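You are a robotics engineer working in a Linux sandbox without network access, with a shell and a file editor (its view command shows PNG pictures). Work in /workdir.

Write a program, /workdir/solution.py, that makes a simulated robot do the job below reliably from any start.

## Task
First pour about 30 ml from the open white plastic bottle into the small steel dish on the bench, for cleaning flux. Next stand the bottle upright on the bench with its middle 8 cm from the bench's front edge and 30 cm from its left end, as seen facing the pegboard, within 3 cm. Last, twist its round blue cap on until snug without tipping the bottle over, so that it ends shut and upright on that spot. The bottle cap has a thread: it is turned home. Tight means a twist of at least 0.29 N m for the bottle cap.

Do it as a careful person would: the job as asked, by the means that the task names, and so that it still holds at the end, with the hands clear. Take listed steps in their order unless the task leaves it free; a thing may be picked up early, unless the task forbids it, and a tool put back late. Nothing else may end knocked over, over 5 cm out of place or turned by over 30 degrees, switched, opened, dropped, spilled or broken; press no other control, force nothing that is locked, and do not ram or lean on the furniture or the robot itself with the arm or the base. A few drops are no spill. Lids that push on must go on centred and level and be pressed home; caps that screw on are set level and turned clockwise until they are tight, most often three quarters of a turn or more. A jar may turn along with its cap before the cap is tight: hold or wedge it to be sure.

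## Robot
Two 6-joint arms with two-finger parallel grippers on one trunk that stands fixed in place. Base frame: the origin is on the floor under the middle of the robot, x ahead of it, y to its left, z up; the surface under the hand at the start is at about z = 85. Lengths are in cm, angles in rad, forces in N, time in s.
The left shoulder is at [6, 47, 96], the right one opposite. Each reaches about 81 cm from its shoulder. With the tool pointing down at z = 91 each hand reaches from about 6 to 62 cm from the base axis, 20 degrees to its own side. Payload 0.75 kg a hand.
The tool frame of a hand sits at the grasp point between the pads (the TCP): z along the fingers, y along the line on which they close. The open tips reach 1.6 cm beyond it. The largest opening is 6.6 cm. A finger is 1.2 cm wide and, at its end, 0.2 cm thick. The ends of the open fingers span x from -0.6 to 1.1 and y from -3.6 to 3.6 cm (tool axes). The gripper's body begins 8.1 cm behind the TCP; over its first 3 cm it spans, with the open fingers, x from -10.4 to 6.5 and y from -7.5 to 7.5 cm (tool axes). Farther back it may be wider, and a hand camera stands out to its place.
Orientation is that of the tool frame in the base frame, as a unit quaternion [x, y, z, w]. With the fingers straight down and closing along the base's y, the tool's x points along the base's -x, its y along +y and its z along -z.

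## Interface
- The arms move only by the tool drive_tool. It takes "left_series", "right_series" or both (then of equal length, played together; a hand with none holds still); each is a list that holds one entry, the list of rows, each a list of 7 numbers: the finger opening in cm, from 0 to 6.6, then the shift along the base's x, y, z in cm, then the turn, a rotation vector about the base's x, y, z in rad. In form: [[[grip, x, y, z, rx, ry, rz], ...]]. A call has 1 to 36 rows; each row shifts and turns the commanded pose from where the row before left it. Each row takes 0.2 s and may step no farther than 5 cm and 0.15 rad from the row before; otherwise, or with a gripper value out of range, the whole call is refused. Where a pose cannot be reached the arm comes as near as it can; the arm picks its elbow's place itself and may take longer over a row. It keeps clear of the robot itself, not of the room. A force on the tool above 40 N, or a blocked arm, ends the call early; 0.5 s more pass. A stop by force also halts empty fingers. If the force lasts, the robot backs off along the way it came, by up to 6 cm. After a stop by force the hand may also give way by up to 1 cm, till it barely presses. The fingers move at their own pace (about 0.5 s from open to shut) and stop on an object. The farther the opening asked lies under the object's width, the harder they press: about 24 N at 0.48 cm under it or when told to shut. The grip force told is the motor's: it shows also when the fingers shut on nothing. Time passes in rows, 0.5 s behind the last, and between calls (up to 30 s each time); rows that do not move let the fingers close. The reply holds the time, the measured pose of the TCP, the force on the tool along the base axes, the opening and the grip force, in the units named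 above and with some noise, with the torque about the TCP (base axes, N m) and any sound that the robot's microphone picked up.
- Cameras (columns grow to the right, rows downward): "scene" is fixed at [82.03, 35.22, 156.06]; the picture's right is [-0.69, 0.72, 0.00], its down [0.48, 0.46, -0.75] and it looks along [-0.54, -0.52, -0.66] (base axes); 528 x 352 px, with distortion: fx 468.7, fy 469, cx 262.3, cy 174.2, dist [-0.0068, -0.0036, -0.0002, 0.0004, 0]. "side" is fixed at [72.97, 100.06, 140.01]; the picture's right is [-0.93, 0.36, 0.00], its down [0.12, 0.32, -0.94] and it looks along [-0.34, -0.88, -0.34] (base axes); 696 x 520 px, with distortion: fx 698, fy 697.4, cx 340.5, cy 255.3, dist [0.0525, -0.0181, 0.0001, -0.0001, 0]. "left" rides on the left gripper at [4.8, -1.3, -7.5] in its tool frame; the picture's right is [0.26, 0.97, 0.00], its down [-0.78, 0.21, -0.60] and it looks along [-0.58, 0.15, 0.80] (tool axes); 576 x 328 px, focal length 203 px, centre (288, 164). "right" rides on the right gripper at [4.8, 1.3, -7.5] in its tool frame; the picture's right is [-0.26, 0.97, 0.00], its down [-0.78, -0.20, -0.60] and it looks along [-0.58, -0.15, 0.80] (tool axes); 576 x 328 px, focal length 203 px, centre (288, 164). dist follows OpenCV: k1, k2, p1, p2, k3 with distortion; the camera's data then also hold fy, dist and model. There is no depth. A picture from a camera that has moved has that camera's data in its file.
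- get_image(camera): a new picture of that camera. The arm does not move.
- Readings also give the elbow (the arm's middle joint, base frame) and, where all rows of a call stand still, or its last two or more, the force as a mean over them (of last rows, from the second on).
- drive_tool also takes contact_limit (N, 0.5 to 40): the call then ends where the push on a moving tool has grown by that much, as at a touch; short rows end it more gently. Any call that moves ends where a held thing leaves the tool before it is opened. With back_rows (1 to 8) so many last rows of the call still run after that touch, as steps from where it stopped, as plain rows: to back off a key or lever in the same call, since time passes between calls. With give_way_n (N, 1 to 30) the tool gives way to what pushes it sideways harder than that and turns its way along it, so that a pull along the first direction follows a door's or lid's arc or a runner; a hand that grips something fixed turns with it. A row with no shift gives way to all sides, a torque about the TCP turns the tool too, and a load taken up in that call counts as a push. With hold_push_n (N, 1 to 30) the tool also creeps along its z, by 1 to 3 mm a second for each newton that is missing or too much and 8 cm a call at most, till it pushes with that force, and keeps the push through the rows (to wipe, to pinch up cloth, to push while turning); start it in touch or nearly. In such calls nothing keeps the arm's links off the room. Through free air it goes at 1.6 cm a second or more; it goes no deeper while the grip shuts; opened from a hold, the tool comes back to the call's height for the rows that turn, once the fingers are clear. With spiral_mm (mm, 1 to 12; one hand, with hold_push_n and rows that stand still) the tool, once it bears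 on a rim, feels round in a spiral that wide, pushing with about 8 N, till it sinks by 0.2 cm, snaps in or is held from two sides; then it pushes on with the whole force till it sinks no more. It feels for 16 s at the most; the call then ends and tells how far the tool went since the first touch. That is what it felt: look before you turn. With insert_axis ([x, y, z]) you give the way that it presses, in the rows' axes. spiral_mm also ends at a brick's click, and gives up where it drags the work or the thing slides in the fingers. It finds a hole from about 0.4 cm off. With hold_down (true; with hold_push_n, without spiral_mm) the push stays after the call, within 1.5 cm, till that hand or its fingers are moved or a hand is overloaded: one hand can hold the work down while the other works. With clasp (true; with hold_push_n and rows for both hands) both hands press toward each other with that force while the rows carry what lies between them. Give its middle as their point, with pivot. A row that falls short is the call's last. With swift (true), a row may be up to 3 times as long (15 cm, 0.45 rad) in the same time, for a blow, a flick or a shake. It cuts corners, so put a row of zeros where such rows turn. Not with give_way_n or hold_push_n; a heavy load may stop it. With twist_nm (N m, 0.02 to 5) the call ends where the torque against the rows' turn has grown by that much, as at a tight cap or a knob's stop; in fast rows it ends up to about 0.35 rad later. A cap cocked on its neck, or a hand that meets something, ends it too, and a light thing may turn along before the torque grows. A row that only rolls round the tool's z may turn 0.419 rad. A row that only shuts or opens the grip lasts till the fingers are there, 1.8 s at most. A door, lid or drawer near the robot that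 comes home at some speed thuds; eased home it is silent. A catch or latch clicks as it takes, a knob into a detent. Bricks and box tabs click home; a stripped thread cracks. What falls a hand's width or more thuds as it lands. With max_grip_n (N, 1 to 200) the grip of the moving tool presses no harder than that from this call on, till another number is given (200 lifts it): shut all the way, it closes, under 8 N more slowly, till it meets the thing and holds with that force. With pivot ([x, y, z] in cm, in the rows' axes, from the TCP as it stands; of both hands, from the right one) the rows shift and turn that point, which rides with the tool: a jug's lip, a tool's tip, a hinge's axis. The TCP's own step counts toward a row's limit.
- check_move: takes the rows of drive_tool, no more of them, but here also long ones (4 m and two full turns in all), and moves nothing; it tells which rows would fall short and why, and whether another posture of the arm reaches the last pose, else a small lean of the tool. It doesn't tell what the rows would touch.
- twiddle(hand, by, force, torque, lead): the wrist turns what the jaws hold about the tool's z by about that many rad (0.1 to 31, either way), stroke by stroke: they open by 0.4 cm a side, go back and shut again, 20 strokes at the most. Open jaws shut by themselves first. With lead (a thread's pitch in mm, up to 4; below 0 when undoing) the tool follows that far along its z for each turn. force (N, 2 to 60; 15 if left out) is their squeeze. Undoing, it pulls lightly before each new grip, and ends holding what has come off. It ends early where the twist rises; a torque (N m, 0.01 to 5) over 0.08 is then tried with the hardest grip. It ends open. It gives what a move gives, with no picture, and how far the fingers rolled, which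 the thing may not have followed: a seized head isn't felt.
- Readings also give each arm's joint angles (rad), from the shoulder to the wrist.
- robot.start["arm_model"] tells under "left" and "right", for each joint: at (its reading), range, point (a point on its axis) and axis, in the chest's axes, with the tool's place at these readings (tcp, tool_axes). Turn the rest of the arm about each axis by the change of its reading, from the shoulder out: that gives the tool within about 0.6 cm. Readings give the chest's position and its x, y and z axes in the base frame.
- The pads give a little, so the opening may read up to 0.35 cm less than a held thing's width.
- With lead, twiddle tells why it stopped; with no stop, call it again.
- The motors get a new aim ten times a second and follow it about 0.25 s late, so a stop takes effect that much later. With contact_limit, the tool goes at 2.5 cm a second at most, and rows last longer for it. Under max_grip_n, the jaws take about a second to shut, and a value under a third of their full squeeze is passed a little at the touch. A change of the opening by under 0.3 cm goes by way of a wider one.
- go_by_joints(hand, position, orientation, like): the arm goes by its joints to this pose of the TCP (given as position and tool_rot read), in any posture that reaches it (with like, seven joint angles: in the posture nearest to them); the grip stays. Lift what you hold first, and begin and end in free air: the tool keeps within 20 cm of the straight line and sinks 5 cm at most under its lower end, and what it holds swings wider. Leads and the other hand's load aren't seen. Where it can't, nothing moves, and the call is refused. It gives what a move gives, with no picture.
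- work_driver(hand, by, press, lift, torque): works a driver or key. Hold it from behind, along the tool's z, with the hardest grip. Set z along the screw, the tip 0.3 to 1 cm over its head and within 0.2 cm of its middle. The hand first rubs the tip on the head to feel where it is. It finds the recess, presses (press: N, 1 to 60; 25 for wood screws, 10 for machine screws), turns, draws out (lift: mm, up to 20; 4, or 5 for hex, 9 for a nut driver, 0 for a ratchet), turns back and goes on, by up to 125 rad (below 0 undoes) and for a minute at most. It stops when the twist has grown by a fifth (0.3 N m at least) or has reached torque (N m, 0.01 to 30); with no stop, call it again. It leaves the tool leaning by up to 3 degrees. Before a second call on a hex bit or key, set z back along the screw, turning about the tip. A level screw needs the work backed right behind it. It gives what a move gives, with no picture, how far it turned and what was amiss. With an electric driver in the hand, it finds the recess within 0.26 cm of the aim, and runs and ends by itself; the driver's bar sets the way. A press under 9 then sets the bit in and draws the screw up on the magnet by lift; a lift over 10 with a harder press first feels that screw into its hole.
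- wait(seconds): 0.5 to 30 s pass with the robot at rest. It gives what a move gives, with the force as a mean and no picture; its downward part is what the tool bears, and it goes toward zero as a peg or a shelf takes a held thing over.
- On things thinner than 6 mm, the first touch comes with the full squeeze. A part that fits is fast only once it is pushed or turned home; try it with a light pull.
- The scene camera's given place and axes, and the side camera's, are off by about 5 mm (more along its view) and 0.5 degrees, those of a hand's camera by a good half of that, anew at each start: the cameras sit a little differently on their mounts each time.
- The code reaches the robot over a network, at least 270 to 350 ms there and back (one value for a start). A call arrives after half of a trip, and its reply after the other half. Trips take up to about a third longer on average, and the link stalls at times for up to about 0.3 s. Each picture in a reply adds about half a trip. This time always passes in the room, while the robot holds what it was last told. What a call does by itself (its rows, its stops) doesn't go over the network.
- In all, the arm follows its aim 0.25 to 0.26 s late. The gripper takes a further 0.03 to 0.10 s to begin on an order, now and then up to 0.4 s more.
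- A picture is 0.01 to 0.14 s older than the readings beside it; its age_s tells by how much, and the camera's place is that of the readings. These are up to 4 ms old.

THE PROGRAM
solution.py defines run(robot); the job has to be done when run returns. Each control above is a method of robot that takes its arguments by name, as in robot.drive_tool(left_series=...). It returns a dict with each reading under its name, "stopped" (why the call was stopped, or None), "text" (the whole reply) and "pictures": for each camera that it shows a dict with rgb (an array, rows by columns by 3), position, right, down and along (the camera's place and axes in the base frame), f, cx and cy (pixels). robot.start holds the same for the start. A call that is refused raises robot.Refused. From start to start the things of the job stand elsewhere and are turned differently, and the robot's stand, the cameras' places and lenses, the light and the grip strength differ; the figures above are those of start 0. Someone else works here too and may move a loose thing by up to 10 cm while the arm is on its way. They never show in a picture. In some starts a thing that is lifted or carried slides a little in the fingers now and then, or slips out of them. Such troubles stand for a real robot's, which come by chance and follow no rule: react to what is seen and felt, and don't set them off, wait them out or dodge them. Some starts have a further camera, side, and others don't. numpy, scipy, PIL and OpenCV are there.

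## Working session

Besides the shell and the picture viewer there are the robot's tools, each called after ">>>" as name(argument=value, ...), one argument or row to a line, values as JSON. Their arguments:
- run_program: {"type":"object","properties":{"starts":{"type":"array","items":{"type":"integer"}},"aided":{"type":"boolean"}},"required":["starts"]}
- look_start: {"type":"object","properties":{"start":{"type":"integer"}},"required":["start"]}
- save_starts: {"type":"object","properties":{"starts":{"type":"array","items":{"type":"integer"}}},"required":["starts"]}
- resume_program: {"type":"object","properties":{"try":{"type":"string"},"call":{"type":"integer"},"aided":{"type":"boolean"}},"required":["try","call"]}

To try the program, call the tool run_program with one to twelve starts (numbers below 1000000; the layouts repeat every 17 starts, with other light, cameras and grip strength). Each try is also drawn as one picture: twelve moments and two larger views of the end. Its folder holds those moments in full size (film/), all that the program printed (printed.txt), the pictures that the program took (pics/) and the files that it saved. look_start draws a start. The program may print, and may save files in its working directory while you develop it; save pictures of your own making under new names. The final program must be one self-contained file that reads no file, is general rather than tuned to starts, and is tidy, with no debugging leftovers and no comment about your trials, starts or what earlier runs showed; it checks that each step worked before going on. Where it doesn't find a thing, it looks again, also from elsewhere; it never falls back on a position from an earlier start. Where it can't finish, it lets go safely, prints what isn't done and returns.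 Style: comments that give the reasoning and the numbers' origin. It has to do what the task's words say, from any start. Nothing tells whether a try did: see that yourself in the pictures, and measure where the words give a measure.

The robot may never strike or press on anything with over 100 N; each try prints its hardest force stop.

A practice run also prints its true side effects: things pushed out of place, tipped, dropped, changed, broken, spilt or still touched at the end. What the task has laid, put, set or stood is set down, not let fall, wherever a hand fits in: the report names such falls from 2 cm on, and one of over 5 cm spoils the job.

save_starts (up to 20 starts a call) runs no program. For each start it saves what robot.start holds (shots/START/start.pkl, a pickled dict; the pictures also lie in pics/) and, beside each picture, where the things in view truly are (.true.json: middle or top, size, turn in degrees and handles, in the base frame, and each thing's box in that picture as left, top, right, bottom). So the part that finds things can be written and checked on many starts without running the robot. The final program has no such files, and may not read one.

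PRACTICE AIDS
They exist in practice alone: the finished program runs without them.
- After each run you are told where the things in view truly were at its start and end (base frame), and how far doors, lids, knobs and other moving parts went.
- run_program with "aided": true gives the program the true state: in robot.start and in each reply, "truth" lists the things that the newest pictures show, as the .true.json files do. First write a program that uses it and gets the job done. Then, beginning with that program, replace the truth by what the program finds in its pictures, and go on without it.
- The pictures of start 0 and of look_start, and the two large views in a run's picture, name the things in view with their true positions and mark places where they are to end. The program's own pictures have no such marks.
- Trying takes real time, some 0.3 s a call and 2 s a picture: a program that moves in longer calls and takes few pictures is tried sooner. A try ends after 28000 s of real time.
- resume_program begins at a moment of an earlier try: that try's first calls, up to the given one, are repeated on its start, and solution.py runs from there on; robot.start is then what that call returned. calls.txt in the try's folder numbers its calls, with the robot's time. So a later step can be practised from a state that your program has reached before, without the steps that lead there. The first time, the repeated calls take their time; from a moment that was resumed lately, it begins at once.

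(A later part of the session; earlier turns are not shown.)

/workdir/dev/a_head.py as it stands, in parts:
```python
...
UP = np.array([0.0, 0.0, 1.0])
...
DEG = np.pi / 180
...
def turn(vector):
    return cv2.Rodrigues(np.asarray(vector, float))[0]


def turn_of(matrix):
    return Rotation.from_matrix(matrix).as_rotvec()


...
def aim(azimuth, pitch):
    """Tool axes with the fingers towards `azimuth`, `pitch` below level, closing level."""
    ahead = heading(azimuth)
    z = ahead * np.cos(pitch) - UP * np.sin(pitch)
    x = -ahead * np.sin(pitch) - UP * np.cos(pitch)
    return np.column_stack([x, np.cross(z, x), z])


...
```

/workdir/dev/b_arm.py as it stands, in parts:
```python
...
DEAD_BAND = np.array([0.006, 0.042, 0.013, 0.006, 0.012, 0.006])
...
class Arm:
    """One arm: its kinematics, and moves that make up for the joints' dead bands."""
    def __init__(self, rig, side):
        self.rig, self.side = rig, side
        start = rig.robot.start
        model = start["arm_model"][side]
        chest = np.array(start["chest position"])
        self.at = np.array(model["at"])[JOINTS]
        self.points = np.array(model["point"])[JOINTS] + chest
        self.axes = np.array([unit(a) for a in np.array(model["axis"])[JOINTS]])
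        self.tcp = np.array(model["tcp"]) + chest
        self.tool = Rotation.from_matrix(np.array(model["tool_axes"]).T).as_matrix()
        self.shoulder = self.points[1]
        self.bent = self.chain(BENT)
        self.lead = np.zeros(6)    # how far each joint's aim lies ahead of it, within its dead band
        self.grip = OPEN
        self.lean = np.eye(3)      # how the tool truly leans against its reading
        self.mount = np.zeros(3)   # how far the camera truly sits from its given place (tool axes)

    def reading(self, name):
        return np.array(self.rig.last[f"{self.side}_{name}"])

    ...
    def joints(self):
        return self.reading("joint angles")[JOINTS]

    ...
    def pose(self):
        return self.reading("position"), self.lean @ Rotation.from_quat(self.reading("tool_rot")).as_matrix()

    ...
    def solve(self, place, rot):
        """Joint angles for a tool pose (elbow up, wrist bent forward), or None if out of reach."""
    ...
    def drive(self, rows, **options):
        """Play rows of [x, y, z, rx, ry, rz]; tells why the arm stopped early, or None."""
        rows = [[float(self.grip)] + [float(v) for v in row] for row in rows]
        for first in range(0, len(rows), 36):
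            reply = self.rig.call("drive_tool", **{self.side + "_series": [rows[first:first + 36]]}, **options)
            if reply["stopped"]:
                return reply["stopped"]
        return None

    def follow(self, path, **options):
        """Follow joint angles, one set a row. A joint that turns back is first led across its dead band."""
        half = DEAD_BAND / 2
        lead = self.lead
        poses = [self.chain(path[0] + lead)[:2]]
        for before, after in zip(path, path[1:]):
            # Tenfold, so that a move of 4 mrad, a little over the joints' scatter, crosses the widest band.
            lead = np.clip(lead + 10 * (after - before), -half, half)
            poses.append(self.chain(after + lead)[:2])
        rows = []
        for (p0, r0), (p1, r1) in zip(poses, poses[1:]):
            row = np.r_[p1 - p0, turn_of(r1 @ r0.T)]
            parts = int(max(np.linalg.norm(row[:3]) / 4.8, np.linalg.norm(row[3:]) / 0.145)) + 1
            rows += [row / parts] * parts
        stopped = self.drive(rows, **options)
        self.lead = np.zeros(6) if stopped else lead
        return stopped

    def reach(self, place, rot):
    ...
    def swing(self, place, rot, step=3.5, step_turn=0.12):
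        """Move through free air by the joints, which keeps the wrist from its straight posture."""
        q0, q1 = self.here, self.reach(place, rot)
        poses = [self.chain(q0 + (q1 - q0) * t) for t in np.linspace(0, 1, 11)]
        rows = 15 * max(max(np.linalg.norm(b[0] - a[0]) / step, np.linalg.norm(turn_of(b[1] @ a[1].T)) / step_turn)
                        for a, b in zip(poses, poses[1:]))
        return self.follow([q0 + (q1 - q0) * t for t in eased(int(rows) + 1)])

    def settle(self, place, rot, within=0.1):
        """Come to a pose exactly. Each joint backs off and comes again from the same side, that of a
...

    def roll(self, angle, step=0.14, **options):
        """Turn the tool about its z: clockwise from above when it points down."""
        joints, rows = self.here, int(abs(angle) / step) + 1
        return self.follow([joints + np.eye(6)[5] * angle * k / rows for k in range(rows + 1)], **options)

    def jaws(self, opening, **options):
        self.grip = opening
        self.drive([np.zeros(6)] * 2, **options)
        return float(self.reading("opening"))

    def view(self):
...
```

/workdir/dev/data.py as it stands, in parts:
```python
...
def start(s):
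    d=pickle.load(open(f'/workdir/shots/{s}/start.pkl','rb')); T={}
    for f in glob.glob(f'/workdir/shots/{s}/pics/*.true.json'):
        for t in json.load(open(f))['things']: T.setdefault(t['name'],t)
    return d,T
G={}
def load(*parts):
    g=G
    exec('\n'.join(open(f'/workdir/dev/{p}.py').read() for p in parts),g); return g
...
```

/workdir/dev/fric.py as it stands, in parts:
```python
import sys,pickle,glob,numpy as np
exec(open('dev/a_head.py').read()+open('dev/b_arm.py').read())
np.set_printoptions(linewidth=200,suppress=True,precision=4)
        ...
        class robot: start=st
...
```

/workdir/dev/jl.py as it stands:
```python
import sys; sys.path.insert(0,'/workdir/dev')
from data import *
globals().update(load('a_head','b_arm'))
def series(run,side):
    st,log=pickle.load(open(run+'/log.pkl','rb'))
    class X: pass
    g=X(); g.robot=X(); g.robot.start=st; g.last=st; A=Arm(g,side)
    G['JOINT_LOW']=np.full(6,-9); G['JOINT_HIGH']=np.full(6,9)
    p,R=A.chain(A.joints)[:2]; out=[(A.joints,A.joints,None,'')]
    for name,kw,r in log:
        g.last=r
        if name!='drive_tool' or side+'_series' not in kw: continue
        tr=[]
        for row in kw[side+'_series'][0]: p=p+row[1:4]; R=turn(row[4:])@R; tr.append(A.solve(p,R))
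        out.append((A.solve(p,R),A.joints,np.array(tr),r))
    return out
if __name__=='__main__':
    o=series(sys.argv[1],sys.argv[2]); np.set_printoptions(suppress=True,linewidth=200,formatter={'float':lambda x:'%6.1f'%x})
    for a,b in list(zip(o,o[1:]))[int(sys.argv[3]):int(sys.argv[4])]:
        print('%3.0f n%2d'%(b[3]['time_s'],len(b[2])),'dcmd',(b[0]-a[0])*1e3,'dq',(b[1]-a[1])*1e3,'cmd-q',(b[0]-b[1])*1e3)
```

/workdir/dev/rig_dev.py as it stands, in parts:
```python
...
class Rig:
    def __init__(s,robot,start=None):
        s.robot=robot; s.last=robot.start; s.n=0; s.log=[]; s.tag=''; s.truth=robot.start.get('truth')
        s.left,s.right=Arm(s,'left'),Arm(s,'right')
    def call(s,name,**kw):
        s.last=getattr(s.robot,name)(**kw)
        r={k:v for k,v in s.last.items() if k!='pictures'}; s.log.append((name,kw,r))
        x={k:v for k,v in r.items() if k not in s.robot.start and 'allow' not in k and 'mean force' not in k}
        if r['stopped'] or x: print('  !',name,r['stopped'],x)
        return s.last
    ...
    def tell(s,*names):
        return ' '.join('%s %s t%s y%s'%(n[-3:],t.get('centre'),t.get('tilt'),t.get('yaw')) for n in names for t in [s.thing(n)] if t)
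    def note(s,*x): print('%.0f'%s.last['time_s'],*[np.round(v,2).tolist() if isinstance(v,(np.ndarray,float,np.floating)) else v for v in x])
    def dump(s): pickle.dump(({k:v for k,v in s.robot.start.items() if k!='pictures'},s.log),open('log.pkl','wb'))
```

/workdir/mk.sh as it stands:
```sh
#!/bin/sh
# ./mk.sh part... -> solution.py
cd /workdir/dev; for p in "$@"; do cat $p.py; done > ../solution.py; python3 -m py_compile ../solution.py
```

>>> run_program(
  starts=[0,3,6],
  aided=true,
)

```text
start 0: the program ran to its end; ended at 119 s after 74 calls; force stops 0; side effects: alcohol is still touched; alcohol/cap is still touched; picture: runs/010_start0/film.png
truly, at the start (base frame, cm): alcohol bottle middle [48.3, -4.0, 91.4], turned 78.0 degrees; steel dish middle [37.6, 10.8, 86.6], turned -155.0 degrees; bench left end top [46.0, 0.0, 85.0], turned -90.0 degrees; bottle cap middle [35.0, -20.0, 85.8], turned -90.0 degrees; spare memory chip middle [55.2, -16.5, 85.8], turned -95.0 degrees; windowed chip middle [55.3, -22.2, 85.9], turned -92.0 degrees; flux brush middle [54.2, -3.2, 86.0], turned -86.0 degrees; chip tray middle [57.2, -20.0, 85.4], turned -90.0 degrees; tester socket lever middle [58.5, -31.1, 90.1], turned to 0.0 degrees (shut 0.0, open 85.0); spare memory chip middle [59.2, -16.5, 85.8], turned -86.0 degrees; windowed chip middle [59.1, -22.2, 85.9], turned -87.0 degrees; test key middle [59.2, -37.0, 87.8], slid to -0.0 (shut 0.0, open 0.2); memory chip tester middle [61.7, -34.0, 87.2], turned -90.0 degrees; block battery middle [65.1, -26.4, 85.8], turned -6.0 degrees; cartridge middle [65.9, -7.7, 86.0], turned -85.0 degrees; cartridge middle [65.9, -0.2, 86.0], turned -93.0 degrees
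truly, at the end (base frame, cm): alcohol bottle middle [34.6, -10.9, 91.4], turned 79.0 degrees; steel dish middle [37.6, 10.8, 86.6], turned -155.0 degrees; bench left end top [46.0, 0.0, 85.0], turned -90.0 degrees; bottle cap middle [34.6, -11.0, 99.8], turned -80.0 degrees; flux brush middle [54.2, -3.2, 86.0], turned -86.0 degrees; spare memory chip middle [55.2, -16.5, 85.8], turned -95.0 degrees; windowed chip middle [55.3, -22.2, 85.9], turned -92.0 degrees; chip tray middle [57.2, -20.0, 85.4], turned -90.0 degrees; spare memory chip middle [59.2, -16.5, 85.8], turned -86.0 degrees; windowed chip middle [59.1, -22.2, 85.9], turned -87.0 degrees; tester socket lever middle [58.5, -31.1, 90.1], turned to 0.0 degrees (shut 0.0, open 85.0); cartridge middle [65.9, -7.7, 86.0], turned -85.0 degrees; cartridge middle [65.9, -0.2, 86.0], turned -93.0 degrees; block battery middle [65.1, -26.4, 85.8], turned -6.0 degrees; memory chip tester middle [61.7, -34.0, 87.2], turned -90.0 degrees; test key middle [59.2, -37.0, 87.8], slid to -0.0 (shut 0.0, open 0.2)
truly, parts that move: tester socket lever turns from 0 (shut) to 85 (open) degrees: 0 at the start, 0 to 0 on the way, 0 at the end; test key slides from 0 (shut) to 2 (open) mm: -0 at the start, -0 to -0 on the way, -0 at the end; eraser drawer slides from 0 (shut) to 85 (open) mm: 0 at the start, 0 to 0 on the way, 0 at the end; eraser start key slides from 0 (shut) to 2 (open) mm: -0 at the start, -0 to -0 on the way, -0 at the end; eraser timer dial turns from 0 (shut) to 270 (open) degrees: 0 at the start, 0 to 0 on the way, 0 at the end
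le left [-0.02, -0.01, -0.09] [-0.01, -0.03, -0.0]
50 near [31.84, -8.42, 91.82] [35.13, -9.99, 85.25] [3.21, 0.71] 0.47 tle [34.4, -11.0, 91.4] t0 y79.0
53 near [35.45, -9.93, 91.01] [35.14, -9.95, 85.1] [-0.25, -0.94] 0.4 tle [34.4, -11.0, 91.4] t0 y79.0
56 shut [35.47, -9.98, 91.04] [5.73, 0.09, 1.2] [-0.97, -0.0, -0.25] 0.39 tle [34.5, -10.8, 91.4] t1 y79.0
59 hi [35.33, -9.73, 106.72] [35.0, -10.77, 97.72] [-0.78, 2.18] 0.79
64    settle right [-0.06, 0.16, 0.07] [-0.15, 0.31, -0.17]
67 roll [34.93, -11.21, 102.71] [35.09, -10.88, 97.67] [-1.22, 2.46] 0.68 [0.88, 0.36, 1.18, 0.02, 1.6, -1.62]
73 roll [34.87, -11.26, 103.46] [35.13, -10.69, 97.65] [-0.88, 2.45] 0.8 [0.88, 0.36, 1.16, 0.01, 1.63, 1.58]
77 roll [35.0, -11.29, 103.45] [35.0, -10.78, 97.68] [-1.12, 2.56] 0.65 [0.88, 0.36, 1.16, 0.01, 1.63, -0.01]
77 mount [-0.05, -0.09, 0.0] res [0.01, 0.01, 0.02] mouth [35.0, -10.54, 97.69] up [-1.05, 2.45] tle [34.5, -10.9, 91.4] t1 y79.0
79 hi [33.63, -21.0, 102.1] [35.54, -19.92, 86.54]
86    settle right [0.01, 0.03, 0.09] [-0.13, 0.25, -0.23]
86 low [35.53, -19.95, 89.45] [35.32, -19.91, 86.32] [1.96, -1.92] 0.92 cap [35.0, -20.0, 85.8] t0 y-90.0
90    settle right [-0.03, -0.02, 0.06] [-0.15, -0.01, -0.2]
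90 low [35.35, -19.89, 86.76] [35.26, -19.94, 86.31] [1.11, -1.98] 0.89 cap [35.0, -20.0, 85.8] t0 y-90.0
92 shut [35.33, -19.96, 86.67] [0.06, -0.15, 1.91] free [0.05, -0.09, 1.91] [0.26, -2.06] 0.78 cap [35.1, -20.1, 85.8] t0 y-89.0
95 lifted [35.54, -19.8, 102.87] [0.02, -0.16, 2.03] free [0.08, -0.11, 1.96] [-0.28, -2.47] 0.72 cap [35.2, -19.9, 102.0] t0 y-89.0
100    settle right [-0.29, -0.13, -0.29] [-0.08, 0.61, 0.25]
102    settle right [0.14, -0.01, 0.09] [0.06, -0.2, -0.28]
104    settle right [-0.09, 0.03, -0.16] [-0.18, 0.05, 0.09]
106    settle right [0.05, -0.04, 0.06] [0.27, -0.11, 0.08]
108    settle right [-0.0, 0.04, 0.02] [-0.29, 0.26, -0.01]
108 over [0.03, 0.09, 2.38] [34.98, -10.65, 97.69] [-0.14, -0.4] 0.65 cap [34.6, -10.7, 101.3] t0 y-80.0 tle [34.6, -10.9, 91.4] t1 y79.0
112    settle right [0.02, -0.02, 0.15] [0.48, -0.26, -0.08]
114    settle right [0.01, -0.01, -0.05] [0.07, 0.06, -0.17]
114 over [-0.01, 0.24, 1.05] [34.98, -10.89, 97.69] [-0.08, -3.07] 0.32 cap [34.6, -10.8, 99.9] t1 y-80.0 tle [34.6, -10.9, 91.4] t1 y79.0
118    settle right [-0.05, -0.01, -0.01] [-0.13, 0.2, 0.35]
118 over [0.13, -0.44, 1.02] [34.9, -10.45, 97.68] [-0.76, 3.21] 0.32 cap [34.6, -11.0, 99.8] t0 y-80.0 tle [34.6, -10.9, 91.4] t1 y79.0

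start 3: the program ran to its end; ended at 131 s after 78 calls; force stops 0; side effects: alcohol is still touched; alcohol/cap is still touched; picture: runs/010_start3/film.png
truly, at the start (base frame, cm): alcohol bottle middle [37.6, 8.4, 91.4], turned 119.0 degrees; steel dish middle [28.8, 20.5, 86.6], turned 87.0 degrees; bench left end top [41.0, 5.0, 85.0], turned -90.0 degrees; bottle cap middle [30.0, -15.0, 85.8], turned -90.0 degrees; flux brush middle [49.2, 11.1, 86.0], turned -86.0 degrees; spare memory chip middle [50.2, -11.5, 85.8], turned -95.0 degrees; windowed chip middle [50.3, -17.2, 85.9], turned -92.0 degrees; chip tray middle [52.2, -15.0, 85.4], turned -90.0 degrees; spare memory chip middle [54.2, -11.5, 85.8], turned -86.0 degrees; windowed chip middle [54.1, -17.2, 85.9], turned -87.0 degrees; tester socket lever middle [53.5, -26.1, 90.1], turned to 0.0 degrees (shut 0.0, open 85.0); cartridge middle [60.9, -2.7, 86.0], turned -85.0 degrees; cartridge middle [60.9, 4.8, 86.0], turned -93.0 degrees; block battery middle [60.1, -21.4, 85.8], turned -6.0 degrees; test key middle [54.2, -32.0, 87.8], slid to -0.0 (shut 0.0, open 0.2); memory chip tester middle [56.7, -29.0, 87.2], turned -90.0 degrees
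truly, at the end (base frame, cm): alcohol bottle middle [29.5, -5.6, 91.4], turned 115.0 degrees; steel dish middle [28.8, 20.5, 86.6], turned 87.0 degrees; bench left end top [41.0, 5.0, 85.0], turned -90.0 degrees; bottle cap middle [29.3, -5.6, 100.1], turned -84.0 degrees; spare memory chip middle [50.2, -11.5, 85.8], turned -95.0 degrees; windowed chip middle [50.3, -17.2, 85.9], turned -92.0 degrees; chip tray middle [52.2, -15.0, 85.4], turned -90.0 degrees; flux brush middle [49.2, 11.1, 86.0], turned -86.0 degrees; spare memory chip middle [54.2, -11.5, 85.8], turned -86.0 degrees; windowed chip middle [54.1, -17.2, 85.9], turned -87.0 degrees; tester socket lever middle [53.5, -26.1, 90.1], turned to 0.0 degrees (shut 0.0, open 85.0); cartridge middle [60.9, -2.7, 86.0], turned -85.0 degrees; cartridge middle [60.9, 4.8, 86.0], turned -93.0 degrees; block battery middle [60.1, -21.4, 85.8], turned -6.0 degrees; memory chip tester middle [56.7, -29.0, 87.2], turned -90.0 degrees; test key middle [54.2, -32.0, 87.8], slid to -0.0 (shut 0.0, open 0.2)
truly, parts that move: tester socket lever turns from 0 (shut) to 85 (open) degrees: 0 at the start, 0 to 0 on the way, 0 at the end; test key slides from 0 (shut) to 2 (open) mm: -0 at the start, -0 to -0 on the way, -0 at the end; eraser drawer slides from 0 (shut) to 85 (open) mm: 0 at the start, 0 to 0 on the way, 0 at the end
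35] 0.39 tle [29.7, -4.9, 91.4] t0 y118.0
58 shut [30.19, -5.35, 90.7] [6.08, 0.12, 0.47] [-0.98, -0.01, -0.18] 0.12 tle [29.4, -5.5, 91.4] t0 y115.0
61 hi [29.66, -4.43, 106.81] [28.57, -6.89, 98.53] [6.0, -0.49] 0.82
66    settle right [-0.2, 0.05, 0.18] [0.08, 0.31, -0.16]
69 roll [28.61, -7.3, 103.75] [29.23, -6.77, 98.4] [5.17, -0.66] 0.74 [1.04, 0.35, 1.16, 0.02, 1.64, -1.61]
76 roll [28.52, -7.4, 104.55] [28.42, -6.01, 97.82] [0.95, 0.67] 0.55 [1.04, 0.35, 1.13, 0.02, 1.67, 1.59]
80 roll [28.72, -7.31, 104.38] [28.3, -6.81, 98.57] [1.76, -2.69] 0.51 [1.05, 0.36, 1.14, 0.01, 1.66, -0.0]
80 mount [-0.56, -0.16, 0.0] res [0.06, 0.04, 0.45] mouth [29.11, -6.4, 98.27] up [3.07, 0.01] tle [29.5, -5.6, 91.4] t0 y115.0
82 hi [28.68, -16.31, 102.18] [29.03, -15.17, 87.09]
88    settle right [0.0, 0.04, 0.05] [-0.19, 0.3, -0.3]
88 low [29.03, -15.21, 90.04] [29.89, -15.47, 86.94] [3.55, -1.25] 0.9 cap [30.0, -15.0, 85.8] t0 y-90.0
93    settle right [-0.12, 0.07, -0.07] [-0.1, -0.16, 0.07]
95    settle right [-0.08, 0.02, -0.12] [-0.1, 0.1, 0.07]
97    settle right [-0.05, -0.19, -0.18] [-0.36, 0.1, 0.16]
99    settle right [0.0, -0.01, -0.14] [-0.35, 0.35, -0.09]
99 low [29.89, -15.46, 87.58] [30.0, -15.51, 86.96] [3.07, -1.75] 0.83 cap [30.0, -15.0, 85.8] t0 y-90.0
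101 shut [29.88, -15.48, 87.55] [-0.04, 0.04, 2.17] free [0.02, 0.16, 2.08] [-1.04, -4.53] 0.74 cap [29.9, -14.9, 85.8] t1 y-90.0
105 lifted [30.05, -15.5, 103.16] [-0.08, 0.09, 2.24] free [0.02, 0.21, 2.11] [-1.76, -4.41] 0.74 cap [30.2, -14.8, 101.4] t1 y-92.0
110    settle right [-0.08, -0.13, 0.05] [-0.18, 0.18, -0.16]
112    settle right [-0.01, 0.12, -0.06] [0.03, 0.04, -0.0]
114    settle right [-0.01, -0.01, 0.05] [0.09, -0.06, 0.0]
114 over [-0.25, 0.02, 2.08] [29.37, -6.41, 98.53] [2.5, -2.49] 0.53 cap [29.1, -5.6, 101.0] t0 y-84.0 tle [29.5, -5.6, 91.4] t0 y115.0
118    settle right [0.06, 0.04, 0.06] [0.44, 0.01, 0.11]
120    settle right [-0.06, -0.03, 0.06] [-0.26, -0.13, -0.42]
123    settle right [-0.06, 0.05, -0.05] [0.32, 0.21, 0.26]
125    settle right [0.1, -0.01, 0.09] [-0.18, -0.08, 0.35]
127    settle right [0.04, -0.01, 0.01] [-0.23, 0.02, -0.07]
127 over [0.03, 0.05, 0.81] [29.3, -6.44, 98.71] [-0.24, -2.55] 0.49 cap [29.3, -5.6, 99.9] t0 y-84.0 tle [29.5, -5.6, 91.4] t0 y115.0
130    settle right [-0.01, -0.06, -0.0] [0.04, -0.21, -0.0]
130 over [-0.06, 0.0, 1.17] [29.36, -6.38, 98.55] [1.62, -1.53] 0.49 cap [29.3, -5.6, 100.1] t0 y-84.0 tle [29.5, -5.6, 91.4] t0 y115.0

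start 6: the program ran to its end; ended at 130 s after 78 calls; force stops 1, the hardest at 43 N; side effects: alcohol is still touched; alcohol/cap is still touched; picture: runs/010_start6/film.png
truly, at the start (base frame, cm): alcohol bottle middle [43.1, -7.4, 91.4], turned 122.0 degrees; steel dish middle [27.5, 5.8, 86.6], turned -124.0 degrees; bench left end top [41.0, 5.0, 85.0], turned -90.0 degrees; bottle cap middle [30.0, -15.0, 85.8], turned -90.0 degrees; tester socket lever middle [53.5, -26.0, 90.1], turned to 0.0 degrees (shut 0.0, open 85.0); windowed chip middle [50.3, -17.2, 85.9], turned -92.0 degrees; spare memory chip middle [50.2, -11.5, 85.8], turned -95.0 degrees; flux brush middle [53.0, 5.0, 86.0], turned -86.0 degrees; chip tray middle [52.2, -15.0, 85.4], turned -90.0 degrees; windowed chip middle [54.1, -17.2, 85.9], turned -87.0 degrees; spare memory chip middle [54.2, -11.5, 85.8], turned -86.0 degrees; test key middle [54.2, -32.0, 87.8], slid to -0.0 (shut 0.0, open 0.2); memory chip tester middle [56.8, -29.0, 87.2], turned -90.0 degrees; block battery middle [60.2, -21.4, 85.8], turned -6.0 degrees; cartridge middle [60.9, 4.8, 86.0], turned -93.0 degrees; block battery middle [62.0, -28.0, 88.8], turned -90.0 degrees
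truly, at the end (base frame, cm): alcohol bottle middle [32.0, -3.8, 91.4], turned 121.0 degrees; steel dish middle [27.5, 5.8, 86.6], turned -124.0 degrees; bench left end top [41.0, 5.0, 85.0], turned -90.0 degrees; bottle cap middle [31.9, -3.9, 100.0], turned -93.0 degrees; spare memory chip middle [50.2, -11.5, 85.8], turned -95.0 degrees; flux brush middle [53.0, 5.0, 86.0], turned -86.0 degrees; windowed chip middle [50.3, -17.2, 85.9], turned -92.0 degrees; chip tray middle [52.2, -15.0, 85.4], turned -90.0 degrees; spare memory chip middle [54.2, -11.5, 85.8], turned -86.0 degrees; windowed chip middle [54.1, -17.2, 85.9], turned -87.0 degrees; cartridge middle [60.9, -2.7, 86.0], turned -85.0 degrees; cartridge middle [60.9, 4.8, 86.0], turned -93.0 degrees; tester socket lever middle [53.5, -26.0, 90.1], turned to 0.0 degrees (shut 0.0, open 85.0); block battery middle [60.2, -21.4, 85.8], turned -6.0 degrees; memory chip tester middle [56.8, -29.0, 87.2], turned -90.0 degrees; eraser start key middle [68.2, -16.6, 90.9], slid to -0.0 (shut 0.0, open 0.2)
truly, parts that move: tester socket lever turns from 0 (shut) to 85 (open) degrees: 0 at the start, 0 to 0 on the way, 0 at the end; test key slides from 0 (shut) to 2 (open) mm: -0 at the start, -0 to -0 on the way, -0 at the end; eraser start key slides from 0 (shut) to 2 (open) mm: -0 at the start, -0 to -0 on the way, -0 at the end
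ol stopped in row 6 (right hand): the force on the tool passed its limit at 43 N (the readings are from after the stop) (hand on the other arm); the commanded pose is now the measured one {'stops so far': '1, the hardest at 43 N', 'stopped in row 6 (right hand)': 'the force on the tool passed its limit at 43 N (the readings are from after the stop) (hand on the other arm); the commanded pose is now the measured one'}
100    settle right [0.03, -0.06, -0.54] [-0.36, 0.16, -0.54]
  ! drive_tool None {'stops so far': '1, the hardest at 43 N'}
102    settle right [-0.06, -0.36, -0.54] [-0.82, 0.58, -0.19]
102 low [30.04, -14.65, 86.7] [30.07, -15.01, 85.64] [2.89, -1.62] 0.84 cap [30.0, -15.0, 85.8] t0 y-90.0
  ! drive_tool None {'stops so far': '1, the hardest at 43 N'}
104 shut [29.69, -14.41, 86.69] [0.3, -0.09, 2.5] free [0.29, -0.03, 2.5] [-0.71, -1.55] 0.76 cap [29.5, -14.6, 85.9] t1 y-91.0
  ! drive_tool None {'stops so far': '1, the hardest at 43 N'}
107 lifted [30.2, -14.95, 102.06] [0.25, -0.08, 2.59] free [0.31, -0.02, 2.52] [-1.76, -1.53] 0.7 cap [30.1, -15.3, 101.4] t3 y-101.0
  ! drive_tool None {'stops so far': '1, the hardest at 43 N'}
  ! drive_tool None {'stops so far': '1, the hardest at 43 N'}
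113    settle right [-0.2, -0.14, -0.18] [-0.41, 0.19, 0.0]
  ! drive_tool None {'stops so far': '1, the hardest at 43 N'}
115    settle right [-0.05, 0.15, 0.14] [0.27, -0.07, 0.01]
  ! drive_tool None {'stops so far': '1, the hardest at 43 N'}
117    settle right [0.0, -0.21, -0.07] [-0.34, -0.16, 0.01]
  ! drive_tool None {'stops so far': '1, the hardest at 43 N'}
119    settle right [-0.03, -0.01, -0.05] [-0.15, 0.21, 0.0]
119 over [0.13, 0.18, 2.38] [32.0, -3.79, 97.08] [0.86, -2.12] 0.59 cap [32.1, -3.7, 101.3] t3 y-93.0 tle [32.0, -3.8, 91.4] t0 y121.0
  ! drive_tool None {'stops so far': '1, the hardest at 43 N'}
  ! drive_tool None {'stops so far': '1, the hardest at 43 N'}
124    settle right [0.02, -0.03, 0.13] [0.35, -0.43, 0.01]
  ! drive_tool None {'stops so far': '1, the hardest at 43 N'}
126    settle right [-0.03, -0.04, -0.05] [-0.1, 0.11, 0.0]
126 over [0.02, 0.02, 1.03] [32.01, -3.76, 97.09] [1.35, -0.72] 0.53 cap [32.0, -3.9, 100.0] t2 y-93.0 tle [32.0, -3.8, 91.4] t0 y121.0
  ! drive_tool None {'stops so far': '1, the hardest at 43 N'}
129    settle right [0.01, 0.07, -0.02] [0.22, 0.03, 0.01]
129 over [-0.02, -0.08, 0.97] [32.02, -3.75, 97.15] [1.15, -0.36] 0.51 cap [31.9, -3.9, 100.0] t3 y-93.0 tle [32.0, -3.8, 91.4] t0 y121.0
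```

```bash
cd /workdir && python3 - <<'EOF'
s=open('dev/rig_dev.py').read()
s=s.replace("def note(s,*x): print(","def note(s,*x): print(").replace("else v for v in x])","else v for v in x],file=s.out,flush=True)")
s=s.replace("s.robot=robot;","s.out=open('notes.txt','w'); s.robot=robot;")
s=s.replace("'mean force' not in k}","'mean force' not in k and 'so far' not in k and 'stopped in' not in k}").replace("print('  !',name,r['stopped'],x)","s.note('  !',name,r['stopped'],x)")
open('dev/rig_dev.py','w').write(s)
EOF
cat > dev/e6.py <<'EOF'
B,C='alcohol bottle','bottle cap'
def run(robot):
    g=Rig(robot); R=g.right; R.grip=g.left.grip=0
    def show(tag):
        g.truth=g.last['truth']; g.note(tag,R.pose[0],R.joints[5],'F',R.reading('wrist_force'),'Tz',R.reading('wrist_torque')[2],g.tell(C,B))
    R.roll(-2.7); show('back')
    R.drive([np.zeros(6)]*10,hold_push_n=3); show('push'); R.view(); g.left.view()
    R.drive([np.zeros(6)]*5,hold_push_n=3); show('push')
    for i in range(8):
        st=R.roll(.68,hold_push_n=3,twist_nm=.45); show('roll')
        if st: break
    R.view(); g.left.view(); g.dump()
EOF
./mk.sh a_head c_view d_shape b_arm rig_dev e6
```

```text
(no output)
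```

>>> resume_program(
  try="runs/010_start0",
  call=74,
  aided=true,
)

```text
start 0: the program ran to its end; ended at 145 s after 15 calls; force stops 0; side effects: alcohol is still touched; alcohol/cap is still touched; picture: runs/011_start0/film.png
truly, at the start (base frame, cm): alcohol bottle middle [48.3, -4.0, 91.4], turned 78.0 degrees; steel dish middle [37.6, 10.8, 86.6], turned -155.0 degrees; bench left end top [46.0, 0.0, 85.0], turned -90.0 degrees; bottle cap middle [35.0, -20.0, 85.8], turned -90.0 degrees; spare memory chip middle [55.2, -16.5, 85.8], turned -95.0 degrees; windowed chip middle [55.3, -22.2, 85.9], turned -92.0 degrees; flux brush middle [54.2, -3.2, 86.0], turned -86.0 degrees; chip tray middle [57.2, -20.0, 85.4], turned -90.0 degrees; tester socket lever middle [58.5, -31.1, 90.1], turned to 0.0 degrees (shut 0.0, open 85.0); spare memory chip middle [59.2, -16.5, 85.8], turned -86.0 degrees; windowed chip middle [59.1, -22.2, 85.9], turned -87.0 degrees; test key middle [59.2, -37.0, 87.8], slid to -0.0 (shut 0.0, open 0.2); memory chip tester middle [61.7, -34.0, 87.2], turned -90.0 degrees; block battery middle [65.1, -26.4, 85.8], turned -6.0 degrees; cartridge middle [65.9, -7.7, 86.0], turned -85.0 degrees; cartridge middle [65.9, -0.2, 86.0], turned -93.0 degrees
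truly, at the end (base frame, cm): alcohol bottle middle [34.6, -11.0, 91.4], turned 79.0 degrees; steel dish middle [37.6, 10.8, 86.6], turned -155.0 degrees; bench left end top [46.0, 0.0, 85.0], turned -90.0 degrees; bottle cap middle [33.8, -10.4, 98.7], turned 125.0 degrees; flux brush middle [54.2, -3.2, 86.0], turned -86.0 degrees; spare memory chip middle [55.2, -16.5, 85.8], turned -95.0 degrees; windowed chip middle [55.3, -22.2, 85.9], turned -92.0 degrees; chip tray middle [57.2, -20.0, 85.4], turned -90.0 degrees; spare memory chip middle [59.2, -16.5, 85.8], turned -86.0 degrees; windowed chip middle [59.1, -22.2, 85.9], turned -87.0 degrees; tester socket lever middle [58.5, -31.1, 90.1], turned to 0.0 degrees (shut 0.0, open 85.0); cartridge middle [65.9, -7.7, 86.0], turned -85.0 degrees; cartridge middle [65.9, -0.2, 86.0], turned -93.0 degrees; block battery middle [65.1, -26.4, 85.8], turned -6.0 degrees; memory chip tester middle [61.7, -34.0, 87.2], turned -90.0 degrees; test key middle [59.2, -37.0, 87.8], slid to -0.0 (shut 0.0, open 0.2)
truly, parts that move: tester socket lever turns from 0 (shut) to 85 (open) degrees: 0 at the start, 0 to 0 on the way, 0 at the end; test key slides from 0 (shut) to 2 (open) mm: -0 at the start, -0 to -0 on the way, -0 at the end; eraser drawer slides from 0 (shut) to 85 (open) mm: 0 at the start, 0 to 0 on the way, 0 at the end; eraser timer dial turns from 0 (shut) to 270 (open) degrees: 0 at the start, 0 to 0 on the way, 0 at the end
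```

```bash
cd /workdir && cat runs/011_start0/notes.txt | cut -c1-260
```

```text
123 back [34.81, -11.17, 102.03] -2.7 F [-10.2, -13.2, -5.2] Tz -0.05 cap [34.7, -11.2, 101.1] t5 y75.0 tle [34.6, -10.9, 91.4] t1 y79.0
126 push [34.86, -11.11, 100.05] -2.7 F [5.1, 7.4, 6.3] Tz -0.03 cap [34.7, -11.2, 99.2] t5 y75.0 tle [34.6, -10.9, 91.4] t1 y79.0
129 push [34.86, -11.11, 99.57] -2.7 F [11.0, 13.3, 13.8] Tz 0.0 cap [34.7, -11.2, 98.7] t5 y75.0 tle [34.6, -10.9, 91.4] t1 y79.0
131 roll [34.55, -10.75, 99.57] -2.02 F [9.7, 16.1, 15.3] Tz 0.07 cap [34.4, -10.9, 98.7] t4 y37.0 tle [34.6, -10.9, 91.4] t1 y79.0
132 roll [34.42, -10.56, 99.53] -1.35 F [9.3, 18.1, 17.5] Tz 0.16 cap [34.3, -10.8, 98.7] t4 y-2.0 tle [34.6, -11.0, 91.4] t1 y79.0
134 roll [34.41, -10.72, 99.52] -0.67 F [4.8, 12.0, 13.8] Tz 0.11 cap [34.2, -11.0, 98.7] t3 y-41.0 tle [34.6, -11.0, 91.4] t1 y79.0
136 roll [34.38, -10.72, 99.5] 0.01 F [-1.7, 4.2, 9.1] Tz 0.06 cap [34.1, -10.9, 98.7] t3 y-80.0 tle [34.6, -11.0, 91.4] t1 y79.0
138 roll [34.5, -10.85, 99.47] 0.68 F [2.8, 8.5, 13.5] Tz 0.09 cap [34.1, -11.0, 98.6] t2 y-118.0 tle [34.6, -11.0, 91.4] t1 y79.0
140 roll [34.37, -10.87, 99.46] 1.36 F [1.5, 6.6, 15.1] Tz 0.09 cap [34.0, -10.9, 98.7] t3 y-157.0 tle [34.6, -11.0, 91.4] t1 y79.0
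142 roll [34.12, -10.56, 99.48] 2.04 F [3.1, 9.3, 16.3] Tz 0.08 cap [33.8, -10.5, 98.7] t4 y164.0 tle [34.6, -11.0, 91.4] t1 y79.0
144 roll [34.0, -10.48, 99.51] 2.72 F [-2.9, 4.9, 11.8] Tz 0.12 cap [33.8, -10.4, 98.7] t6 y125.0 tle [34.6, -11.0, 91.4] t1 y79.0
```

```bash
cd /workdir && python3 dev/jl.py runs/011_start0 right 0 6; python3 dev/jl.py runs/010_start0 right 2 9; python3 - <<'EOF'
import pickle,numpy as np
from scipy.spatial.transform import Rotation as R
np.set_printoptions(precision=2,suppress=True)
for run in ('011_start0',):
    st,log=pickle.load(open(f'runs/{run}/log.pkl','rb'))
    for r in [st]+[l[2] for l in log[:5]]:
        print(r['time_s'],r['right_position'],R.from_quat(r['right_tool_rot']).as_matrix()[:2,2]*57.3,r['right_joint angles'],r['left_position'],R.from_quat(r['left_tool_rot']).as_matrix()[:,2])
    print(np.sum(log[0][1]['right_series'][0],0)); print(log[0][2]['text'][-700:])
EOF
grep -n "hi \|near\|shut\|down\|open" runs/010_start3/printed.txt | head -14 | cut -c1-170
```

```text
123 n20 dcmd [  -0.5   -2.5    3.8    1.3   -4.8 -2703.5] dq [ -11.0   26.0  -84.0   18.0  111.0 -2711.0] cmd-q [  10.5  -28.5   87.8  -16.7 -115.8    7.5]
126 n10 dcmd [   0.0    0.0    0.0    0.0    0.0    0.0] dq [   2.0    0.0   65.0   -2.0  -70.0   -1.0] cmd-q [   8.5  -28.5   22.8  -14.7  -45.8    8.5]
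129 n 5 dcmd [   0.0    0.0    0.0    0.0    0.0    0.0] dq [   0.0   -2.0   19.0   -2.0  -20.0    0.0] cmd-q [   8.5  -26.5    3.8  -12.7  -25.8    8.5]
131 n 5 dcmd [  12.1   15.7  -23.2  -28.1   28.6  696.8] dq [   9.0    0.0    0.0    4.0   -6.0  675.0] cmd-q [  11.6  -10.8  -19.4  -44.7    8.8   30.4]
132 n 5 dcmd [   1.7   26.4  -40.3   -4.0   47.6  679.7] dq [   1.0   -1.0    4.0    7.0   -7.0  676.0] cmd-q [  12.2   16.6  -63.6  -55.8   63.4   34.0]
134 n 5 dcmd [  -9.6   25.7  -40.3   22.3   45.9  670.2] dq [  -3.0    0.0    1.0    2.0    6.0  680.0] cmd-q [   5.6   42.3 -104.9  -35.5  103.3   24.2]
 62 n 5 dcmd [ -15.9 -148.4  316.3   10.5 -251.1   -5.8] dq [ -11.0 -113.0  300.0   10.0 -245.0  -13.0] cmd-q [   2.4  -31.6   11.0  -14.3  -10.5    2.5]
 64 n 6 dcmd [   1.6    5.7   19.1  -13.4  -12.3    4.5] dq [   0.0    0.0   32.0  -10.0  -21.0    0.0] cmd-q [   4.1  -25.9   -1.9  -17.7   -1.8    7.0]
 67 n12 dcmd [ -10.3   -4.8    7.3   23.9   -9.0 -1610.2] dq [ -12.0   -2.0  -16.0   20.0   28.0 -1605.0] cmd-q [   5.7  -28.7   21.4  -13.8  -38.9    1.8]
 73 n24 dcmd [ -10.6   40.6  -62.4   24.7   73.8 3196.5] dq [   2.0    2.0  -26.0   -3.0   30.0 3197.0] cmd-q [  -6.9    9.9  -15.0   13.9    5.0    1.2]
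 77 n12 dcmd [  16.8   -4.2    6.2  -39.2   -7.4 -1591.2] dq [   0.0    0.0   -2.0   -7.0    0.0 -1590.0] cmd-q [  10.0    5.7   -6.8  -18.3   -2.4    0.0]
 79 n 5 dcmd [-110.5 -293.3  436.3  -48.7 -133.1   45.3] dq [-108.0 -264.0  423.0  -49.0 -129.0   30.0] cmd-q [   7.4  -23.6    6.5  -18.0   -6.5   15.3]
 84 n13 dcmd [ -13.2  206.1  192.6   -9.5 -378.1   17.3] dq [ -13.0  165.0  202.0   -7.0 -377.0   12.0] cmd-q [   7.3   17.5   -2.9  -20.5   -7.7   20.6]
118.2 [34.94, -10.77, 100.71] [ 1.35 -2.27] [0.915, 0.384, 0.0, 1.218, -0.044, 1.559, 0.014] [35.55, -10.15, 91.03] [ 0.91 -0.33 -0.25]
123.3 [34.81, -11.17, 102.03] [-1.51 -4.12] [0.904, 0.41, 0.0, 1.134, -0.026, 1.67, -2.697] [35.55, -10.15, 91.03] [ 0.91 -0.32 -0.25]
126.1 [34.86, -11.11, 100.05] [-1.14 -4.15] [0.906, 0.41, 0.0, 1.199, -0.028, 1.6, -2.698] [35.55, -10.15, 91.03] [ 0.91 -0.32 -0.25]
128.9 [34.86, -11.11, 99.57] [-1.06 -4.01] [0.906, 0.408, 0.0, 1.218, -0.03, 1.58, -2.698] [35.59, -10.13, 91.02] [ 0.91 -0.32 -0.25]
130.7 [34.55, -10.75, 99.57] [-0.94 -3.59] [0.915, 0.408, 0.0, 1.218, -0.026, 1.574, -2.023] [35.59, -10.16, 91.02] [ 0.91 -0.33 -0.25]
132.5 [34.42, -10.56, 99.53] [-1.05 -3.05] [0.916, 0.407, 0.0, 1.222, -0.019, 1.567, -1.347] [35.57, -10.19, 91.01] [ 0.91 -0.33 -0.25]
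[ 0.   -0.   -0.01  0.   -0.06  0.11  2.7 ]
05]
left_wrist_force: [0.2, 0.1, 3.0]
left_wrist_torque: [0.04, 0.02, 0.02]
left_opening: 4.98
left_finger_force: 24.1
left_joint angles: [1.351, 0.84, 0.0, 1.279, -1.639, 0.963, 2.04]
left_elbow: [11.74, 20.96, 111.47]
right_position: [34.81, -11.17, 102.03]
right_tool_rot: [0.973, 0.226, -0.021, 0.032]
right_wrist_force: [-10.2, -13.2, -5.2]
right_wrist_torque: [0.12, -0.11, -0.05]
right_opening: 2.65
right_finger_force: 24.0
right_joint angles: [0.904, 0.41, 0.0, 1.134, -0.026, 1.67, -2.697]
right_elbow: [16.8, -33.15, 121.07]
right joints allow a turn about the tool's z of: [5.76, -0.349]
chest position: [0.01, -0.02, 95.99]
chest axes: [[1.0, 0.0, 0.0], [0.0, 1.0, 0.0], [0.0, 0.0, 1.0]]
2:6 hi [28.99, 11.68, 103.07] [37.65, 8.68, 85.2] [-0.99, -1.99] 0.45
3:10 near [30.21, 11.5, 94.65] [38.22, 8.57, 84.95] [-0.14, -2.1] 0.49 tle [37.6, 8.4, 91.4] t0 y119.0
5:14 near [34.07, 9.85, 92.19] [38.03, 8.36, 85.13] [-2.23, -0.62] 0.48 tle [37.6, 8.4, 91.4] t0 y119.0
6:18 near [37.57, 8.24, 91.42] [37.53, 8.39, 85.0] [1.34, -0.4] 0.39 tle [37.6, 8.4, 91.4] t0 y119.0
7:20 shut [37.65, 8.14, 91.48] [5.9, -0.03, 2.78] [-0.9, 0.0, -0.44] 0.18 tle [37.4, 7.8, 91.4] t0 y118.0
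11:36 down [29.93, -4.5, 91.43] 4 [29.6, -4.8, 91.4] 1
12:37 open [29.95, -4.47, 91.16] [29.63, -4.93, 84.91] tle [29.7, -4.9, 91.4] t0 y118.0
14:42 hi [21.04, -1.91, 102.71] [29.14, -5.42, 84.8] [2.32, 0.65] 0.47
15:47 near [21.68, -2.64, 94.06] [29.91, -5.04, 84.82] [2.61, 0.4] 0.47 tle [29.7, -4.9, 91.4] t0 y118.0
17:52 near [26.14, -3.47, 91.76] [30.39, -5.1, 85.19] [-1.62, -0.72] 0.42 tle [29.7, -4.9, 91.4] t0 y118.0
18:55 near [30.11, -5.25, 90.66] [29.81, -4.95, 84.95] [0.89, 0.35] 0.39 tle [29.7, -4.9, 91.4] t0 y118.0
19:58 shut [30.19, -5.35, 90.7] [6.08, 0.12, 0.47] [-0.98, -0.01, -0.18] 0.12 tle [29.4, -5.5, 91.4] t0 y115.0
20:61 hi [29.66, -4.43, 106.81] [28.57, -6.89, 98.53] [6.0, -0.49] 0.82
26:82 hi [28.68, -16.31, 102.18] [29.03, -15.17, 87.09]
```

```bash
cd /workdir && cat > /tmp/t.py <<'EOF'
import sys; sys.path.insert(0,'/workdir/dev')
from data import *
globals().update(load('a_head','b_arm'))
np.set_printoptions(suppress=True,linewidth=200,precision=1)
N=aim(0,np.pi/2)
for s in range(0,20):
    d,T=start(s); print(s,*[(np.array(d[h+'_position']),turn_of(Rotation.from_quat(d[h+'_tool_rot']).as_matrix()@N.T)*1e3) for h in('left','right')])
G['JOINT_LOW']=np.full(6,-9); G['JOINT_HIGH']=np.full(6,9)
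for run in('010_start0','010_start3'):
  for nominal in(0,1):
    st,log=pickle.load(open(f'runs/{run}/log.pkl','rb'))
    class X: pass
    g=X(); g.robot=X(); g.robot.start=st; g.last=st; A=Arm(g,'right'); p,R=A.pose
    if nominal: R=N
    print(run,nominal)
    for name,kw,r in log:
        g.last=r
        if 'right_series' not in kw: continue
        for row in kw['right_series'][0]: p=p+row[1:4]; R=turn(row[4:])@R
        if abs(np.sum(kw['right_series'][0],0)[6])>1.2: print('   ',(A.solve(p,R)-A.joints)*1e3)
EOF
python3 /tmp/t.py | sed 's/array//g'
```

```text
0 (([ 28.1,   7.3, 108.7]), ([12.,  6., -2.])) (([ 31.2, -16.8, 111. ]), ([-8.,  6., -0.]))
1 (([ 30.8,  17.6, 108.8]), ([10.,  6.,  0.])) (([ 27.9,  -7.8, 108.7]), ([-10.,   4.,   2.]))
2 (([ 30.4,  18.3, 108.8]), ([ 8.,  6., -2.])) (([ 27. , -10.7, 108.8]), ([-8.,  6., -0.]))
3 (([ 30.6,  17.9, 108.8]), ([ 8.,  4., -2.])) (([ 28.1,  -7.3, 108.7]), ([-8.,  8., -0.]))
4 (([ 28.4,   6. , 108.7]), ([12.,  8.,  0.])) (([ 34.6, -23.4, 108.9]), ([-6.,  8.,  2.]))
5 (([ 28.4,   6.3, 108.7]), ([12.,  6.,  0.])) (([ 29. , -20.5, 113.4]), ([-8.,  8., -0.]))
6 (([ 27.5,   9.2, 108.8]), ([10.,  4.,  0.])) (([ 30.1, -18.7, 113.6]), ([-8.,  6., -0.]))
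7 (([ 31.7,  15.8, 108.8]), ([ 8.,  6., -2.])) (([ 26.4, -12. , 112.7]), ([-6.,  2.,  2.]))
8 (([ 27.4,   9.4, 108.8]), ([ 8.,  6., -2.])) (([ 27.4,  -9.6, 108.8]), ([-10.,   4.,  -0.]))
9 (([ 33.3,  71.2, 107.7]), ([-24.,  28.,  -0.])) (([ 27.5,  -9.3, 111. ]), ([-10.,   6.,  -0.]))
10 (([ 28.1,   7.3, 108.7]), ([10.,  8., -2.])) (([ 29.8, -19.2, 114.5]), ([-8.,  6., -0.]))
11 (([ 30.9,  17.4, 108.9]), ([10.,  6., -2.])) (([ 26.2, -12.6, 108.8]), ([-8.,  6., -2.]))
12 (([ 28.7,   4.7, 108.7]), ([12.,  6.,  0.])) (([ 28.6, -20.9, 115.3]), ([-8.,  6., -0.]))
13 (([ 34.6,  23.6, 108.9]), ([ 6.,  8., -2.])) (([ 28.1,  -7.3, 108.7]), ([-10.,   6.,  -0.]))
14 (([ 38.5,  29.6, 108.8]), ([ 6., 10., -2.])) (([ 27.7,  -8.6, 108.8]), ([-10.,   8.,   2.]))
15 (([ 26.7,  11.5, 111.3]), ([10.,  6., -2.])) (([ 26.3, -12.2, 108.8]), ([-8.,  6.,  2.]))
16 (([ 33.3,  25.4, 108.9]), ([ 8.,  6., -2.])) (([ 28.1,  -7.1, 108.7]), ([-10.,   6.,   2.]))
17 (([ 27.4,   9.7, 108.8]), ([10.,  6.,  0.])) (([ 29. , -20.4, 114. ]), ([-8.,  6., -0.]))
18 (([ 30.5,  18.2, 108.8]), ([10.,  6., -2.])) (([ 27.6,  -8.9, 108.8]), ([-10.,   4.,  -0.]))
19 (([ 30.1,  18.6, 111.2]), ([6., 6., 0.])) (([ 27.9,  -7.8, 108.7]), ([-10.,   6.,  -0.]))
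010_start0 0
    [  5.4 -28.5  21.7 -13.9 -39.3   2.5]
    [ -7.3  10.1 -14.7  14.    4.4   1.9]
    [  9.6   6.   -6.6 -18.3  -2.8   0.7]
010_start0 1
    [  2.9 -22.1  11.8  -8.2 -27.6   0.1]
    [-4.7  3.7 -5.   7.9 -6.9  4.1]
    [  6.1   1.3   0.6 -10.2 -11.2  -2.3]
010_start3 0
    [  3.6 -34.   40.9 -12.7 -58.4   1.6]
    [-7.5 13.6 -3.7 11.4 -2.7  3.2]
    [  9.4  -0.6   9.7 -21.6 -13.6   4.8]
010_start3 1
    [  0.2 -27.5  31.1  -4.9 -46.8  -1.7]
    [ -4.    7.3   5.8   3.2 -13.7   5.9]
    [  5.9  -7.   19.5 -13.7 -25.    1.9]
```

```bash
cd /workdir && python3 - <<'EOF'
s=open('dev/b_arm.py').read()
s=s.replace("""            reply = self.rig.call("drive_tool", **{self.side + "_series": [rows[first:first + 36]]}, **options)
            if reply["stopped"]:
                return reply["stopped"]
""","""            some = rows[first:first + 36]
            reply = self.rig.call("drive_tool", **{self.side + "_series": [some]}, **options)
            if reply["stopped"]:   # after a stop the robot aims at where the tool is
                self.told, self.lead = self.lean.T @ self.pose[1], np.zeros(6)
                return reply["stopped"]
            for row in some:
                self.told = turn(row[4:]) @ self.told
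""")
s=s.replace("""        stopped = self.drive(rows, **options)
        self.lead = np.zeros(6) if stopped else lead
        return stopped
""","""        self.lead = lead
        return self.drive(rows, **options)
""")
a=s.index("    def roll("); b=s.index("    def jaws(")
s=s[:a]+'''    def roll(self, angle, step=0.25, **options):
        """Turn the tool about its z: clockwise from above when it points down."""
        rows = int(abs(angle) / step) + 1
        self.lead[5] = np.sign(angle) * DEAD_BAND[5] / 2
        return self.drive([np.r_[0, 0, 0, self.told[:, 2] * angle / rows]] * rows, **options)

'''+s[b:]
s=s.replace("""        self.mount = np.zeros(3) ""","""        # The tool's axes as commanded. Only a turn about this very z leaves the other joints still.
        # The arms start aimed straight down, and sag a little from that.
        self.told = aim(0, np.pi / 2)
        if np.linalg.norm(turn_of(self.pose[1] @ self.told.T)) > 0.06:
            self.told = self.pose[1]
        self.mount = np.zeros(3) """)
open('dev/b_arm.py','w').write(s)
EOF
cat > dev/e7.py <<'EOF'
def run(robot):
    g=Rig(robot); R,L=g.right,g.left
    L.swing(np.array([24,40,112.]),aim(-.3,90*DEG))
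    def show(tag): g.note(tag,R.pose[0],R.pose[1][:2,2]/DEG,R.joints*1e3-q0,R.reading('wrist_force'),R.reading('wrist_torque'))
    for P in([34,-14,100.],):
        P=np.array(P); R.swing(P+UP*5,aim(.9,90*DEG)); R.settle(P,aim(.9,90*DEG)); q0=R.joints*1e3; g.note('told',R.told[:2,2]/DEG); show('at')
        g.call('wait',seconds=10); show('wait')
        for a in(-1.4,-1.4,1.4,1.4,1.4,1.4,-2.8): R.roll(a); show('roll')
        R.settle(P,R.pose[1]);  show('settled')
        for a in(-1.4,1.4): R.roll(a,step=.1,hold_push_n=None) if 0 else R.roll(a,step=.1); show('roll')
    g.dump()
EOF
./mk.sh a_head c_view d_shape b_arm rig_dev e7
```

```text
(no output)
```

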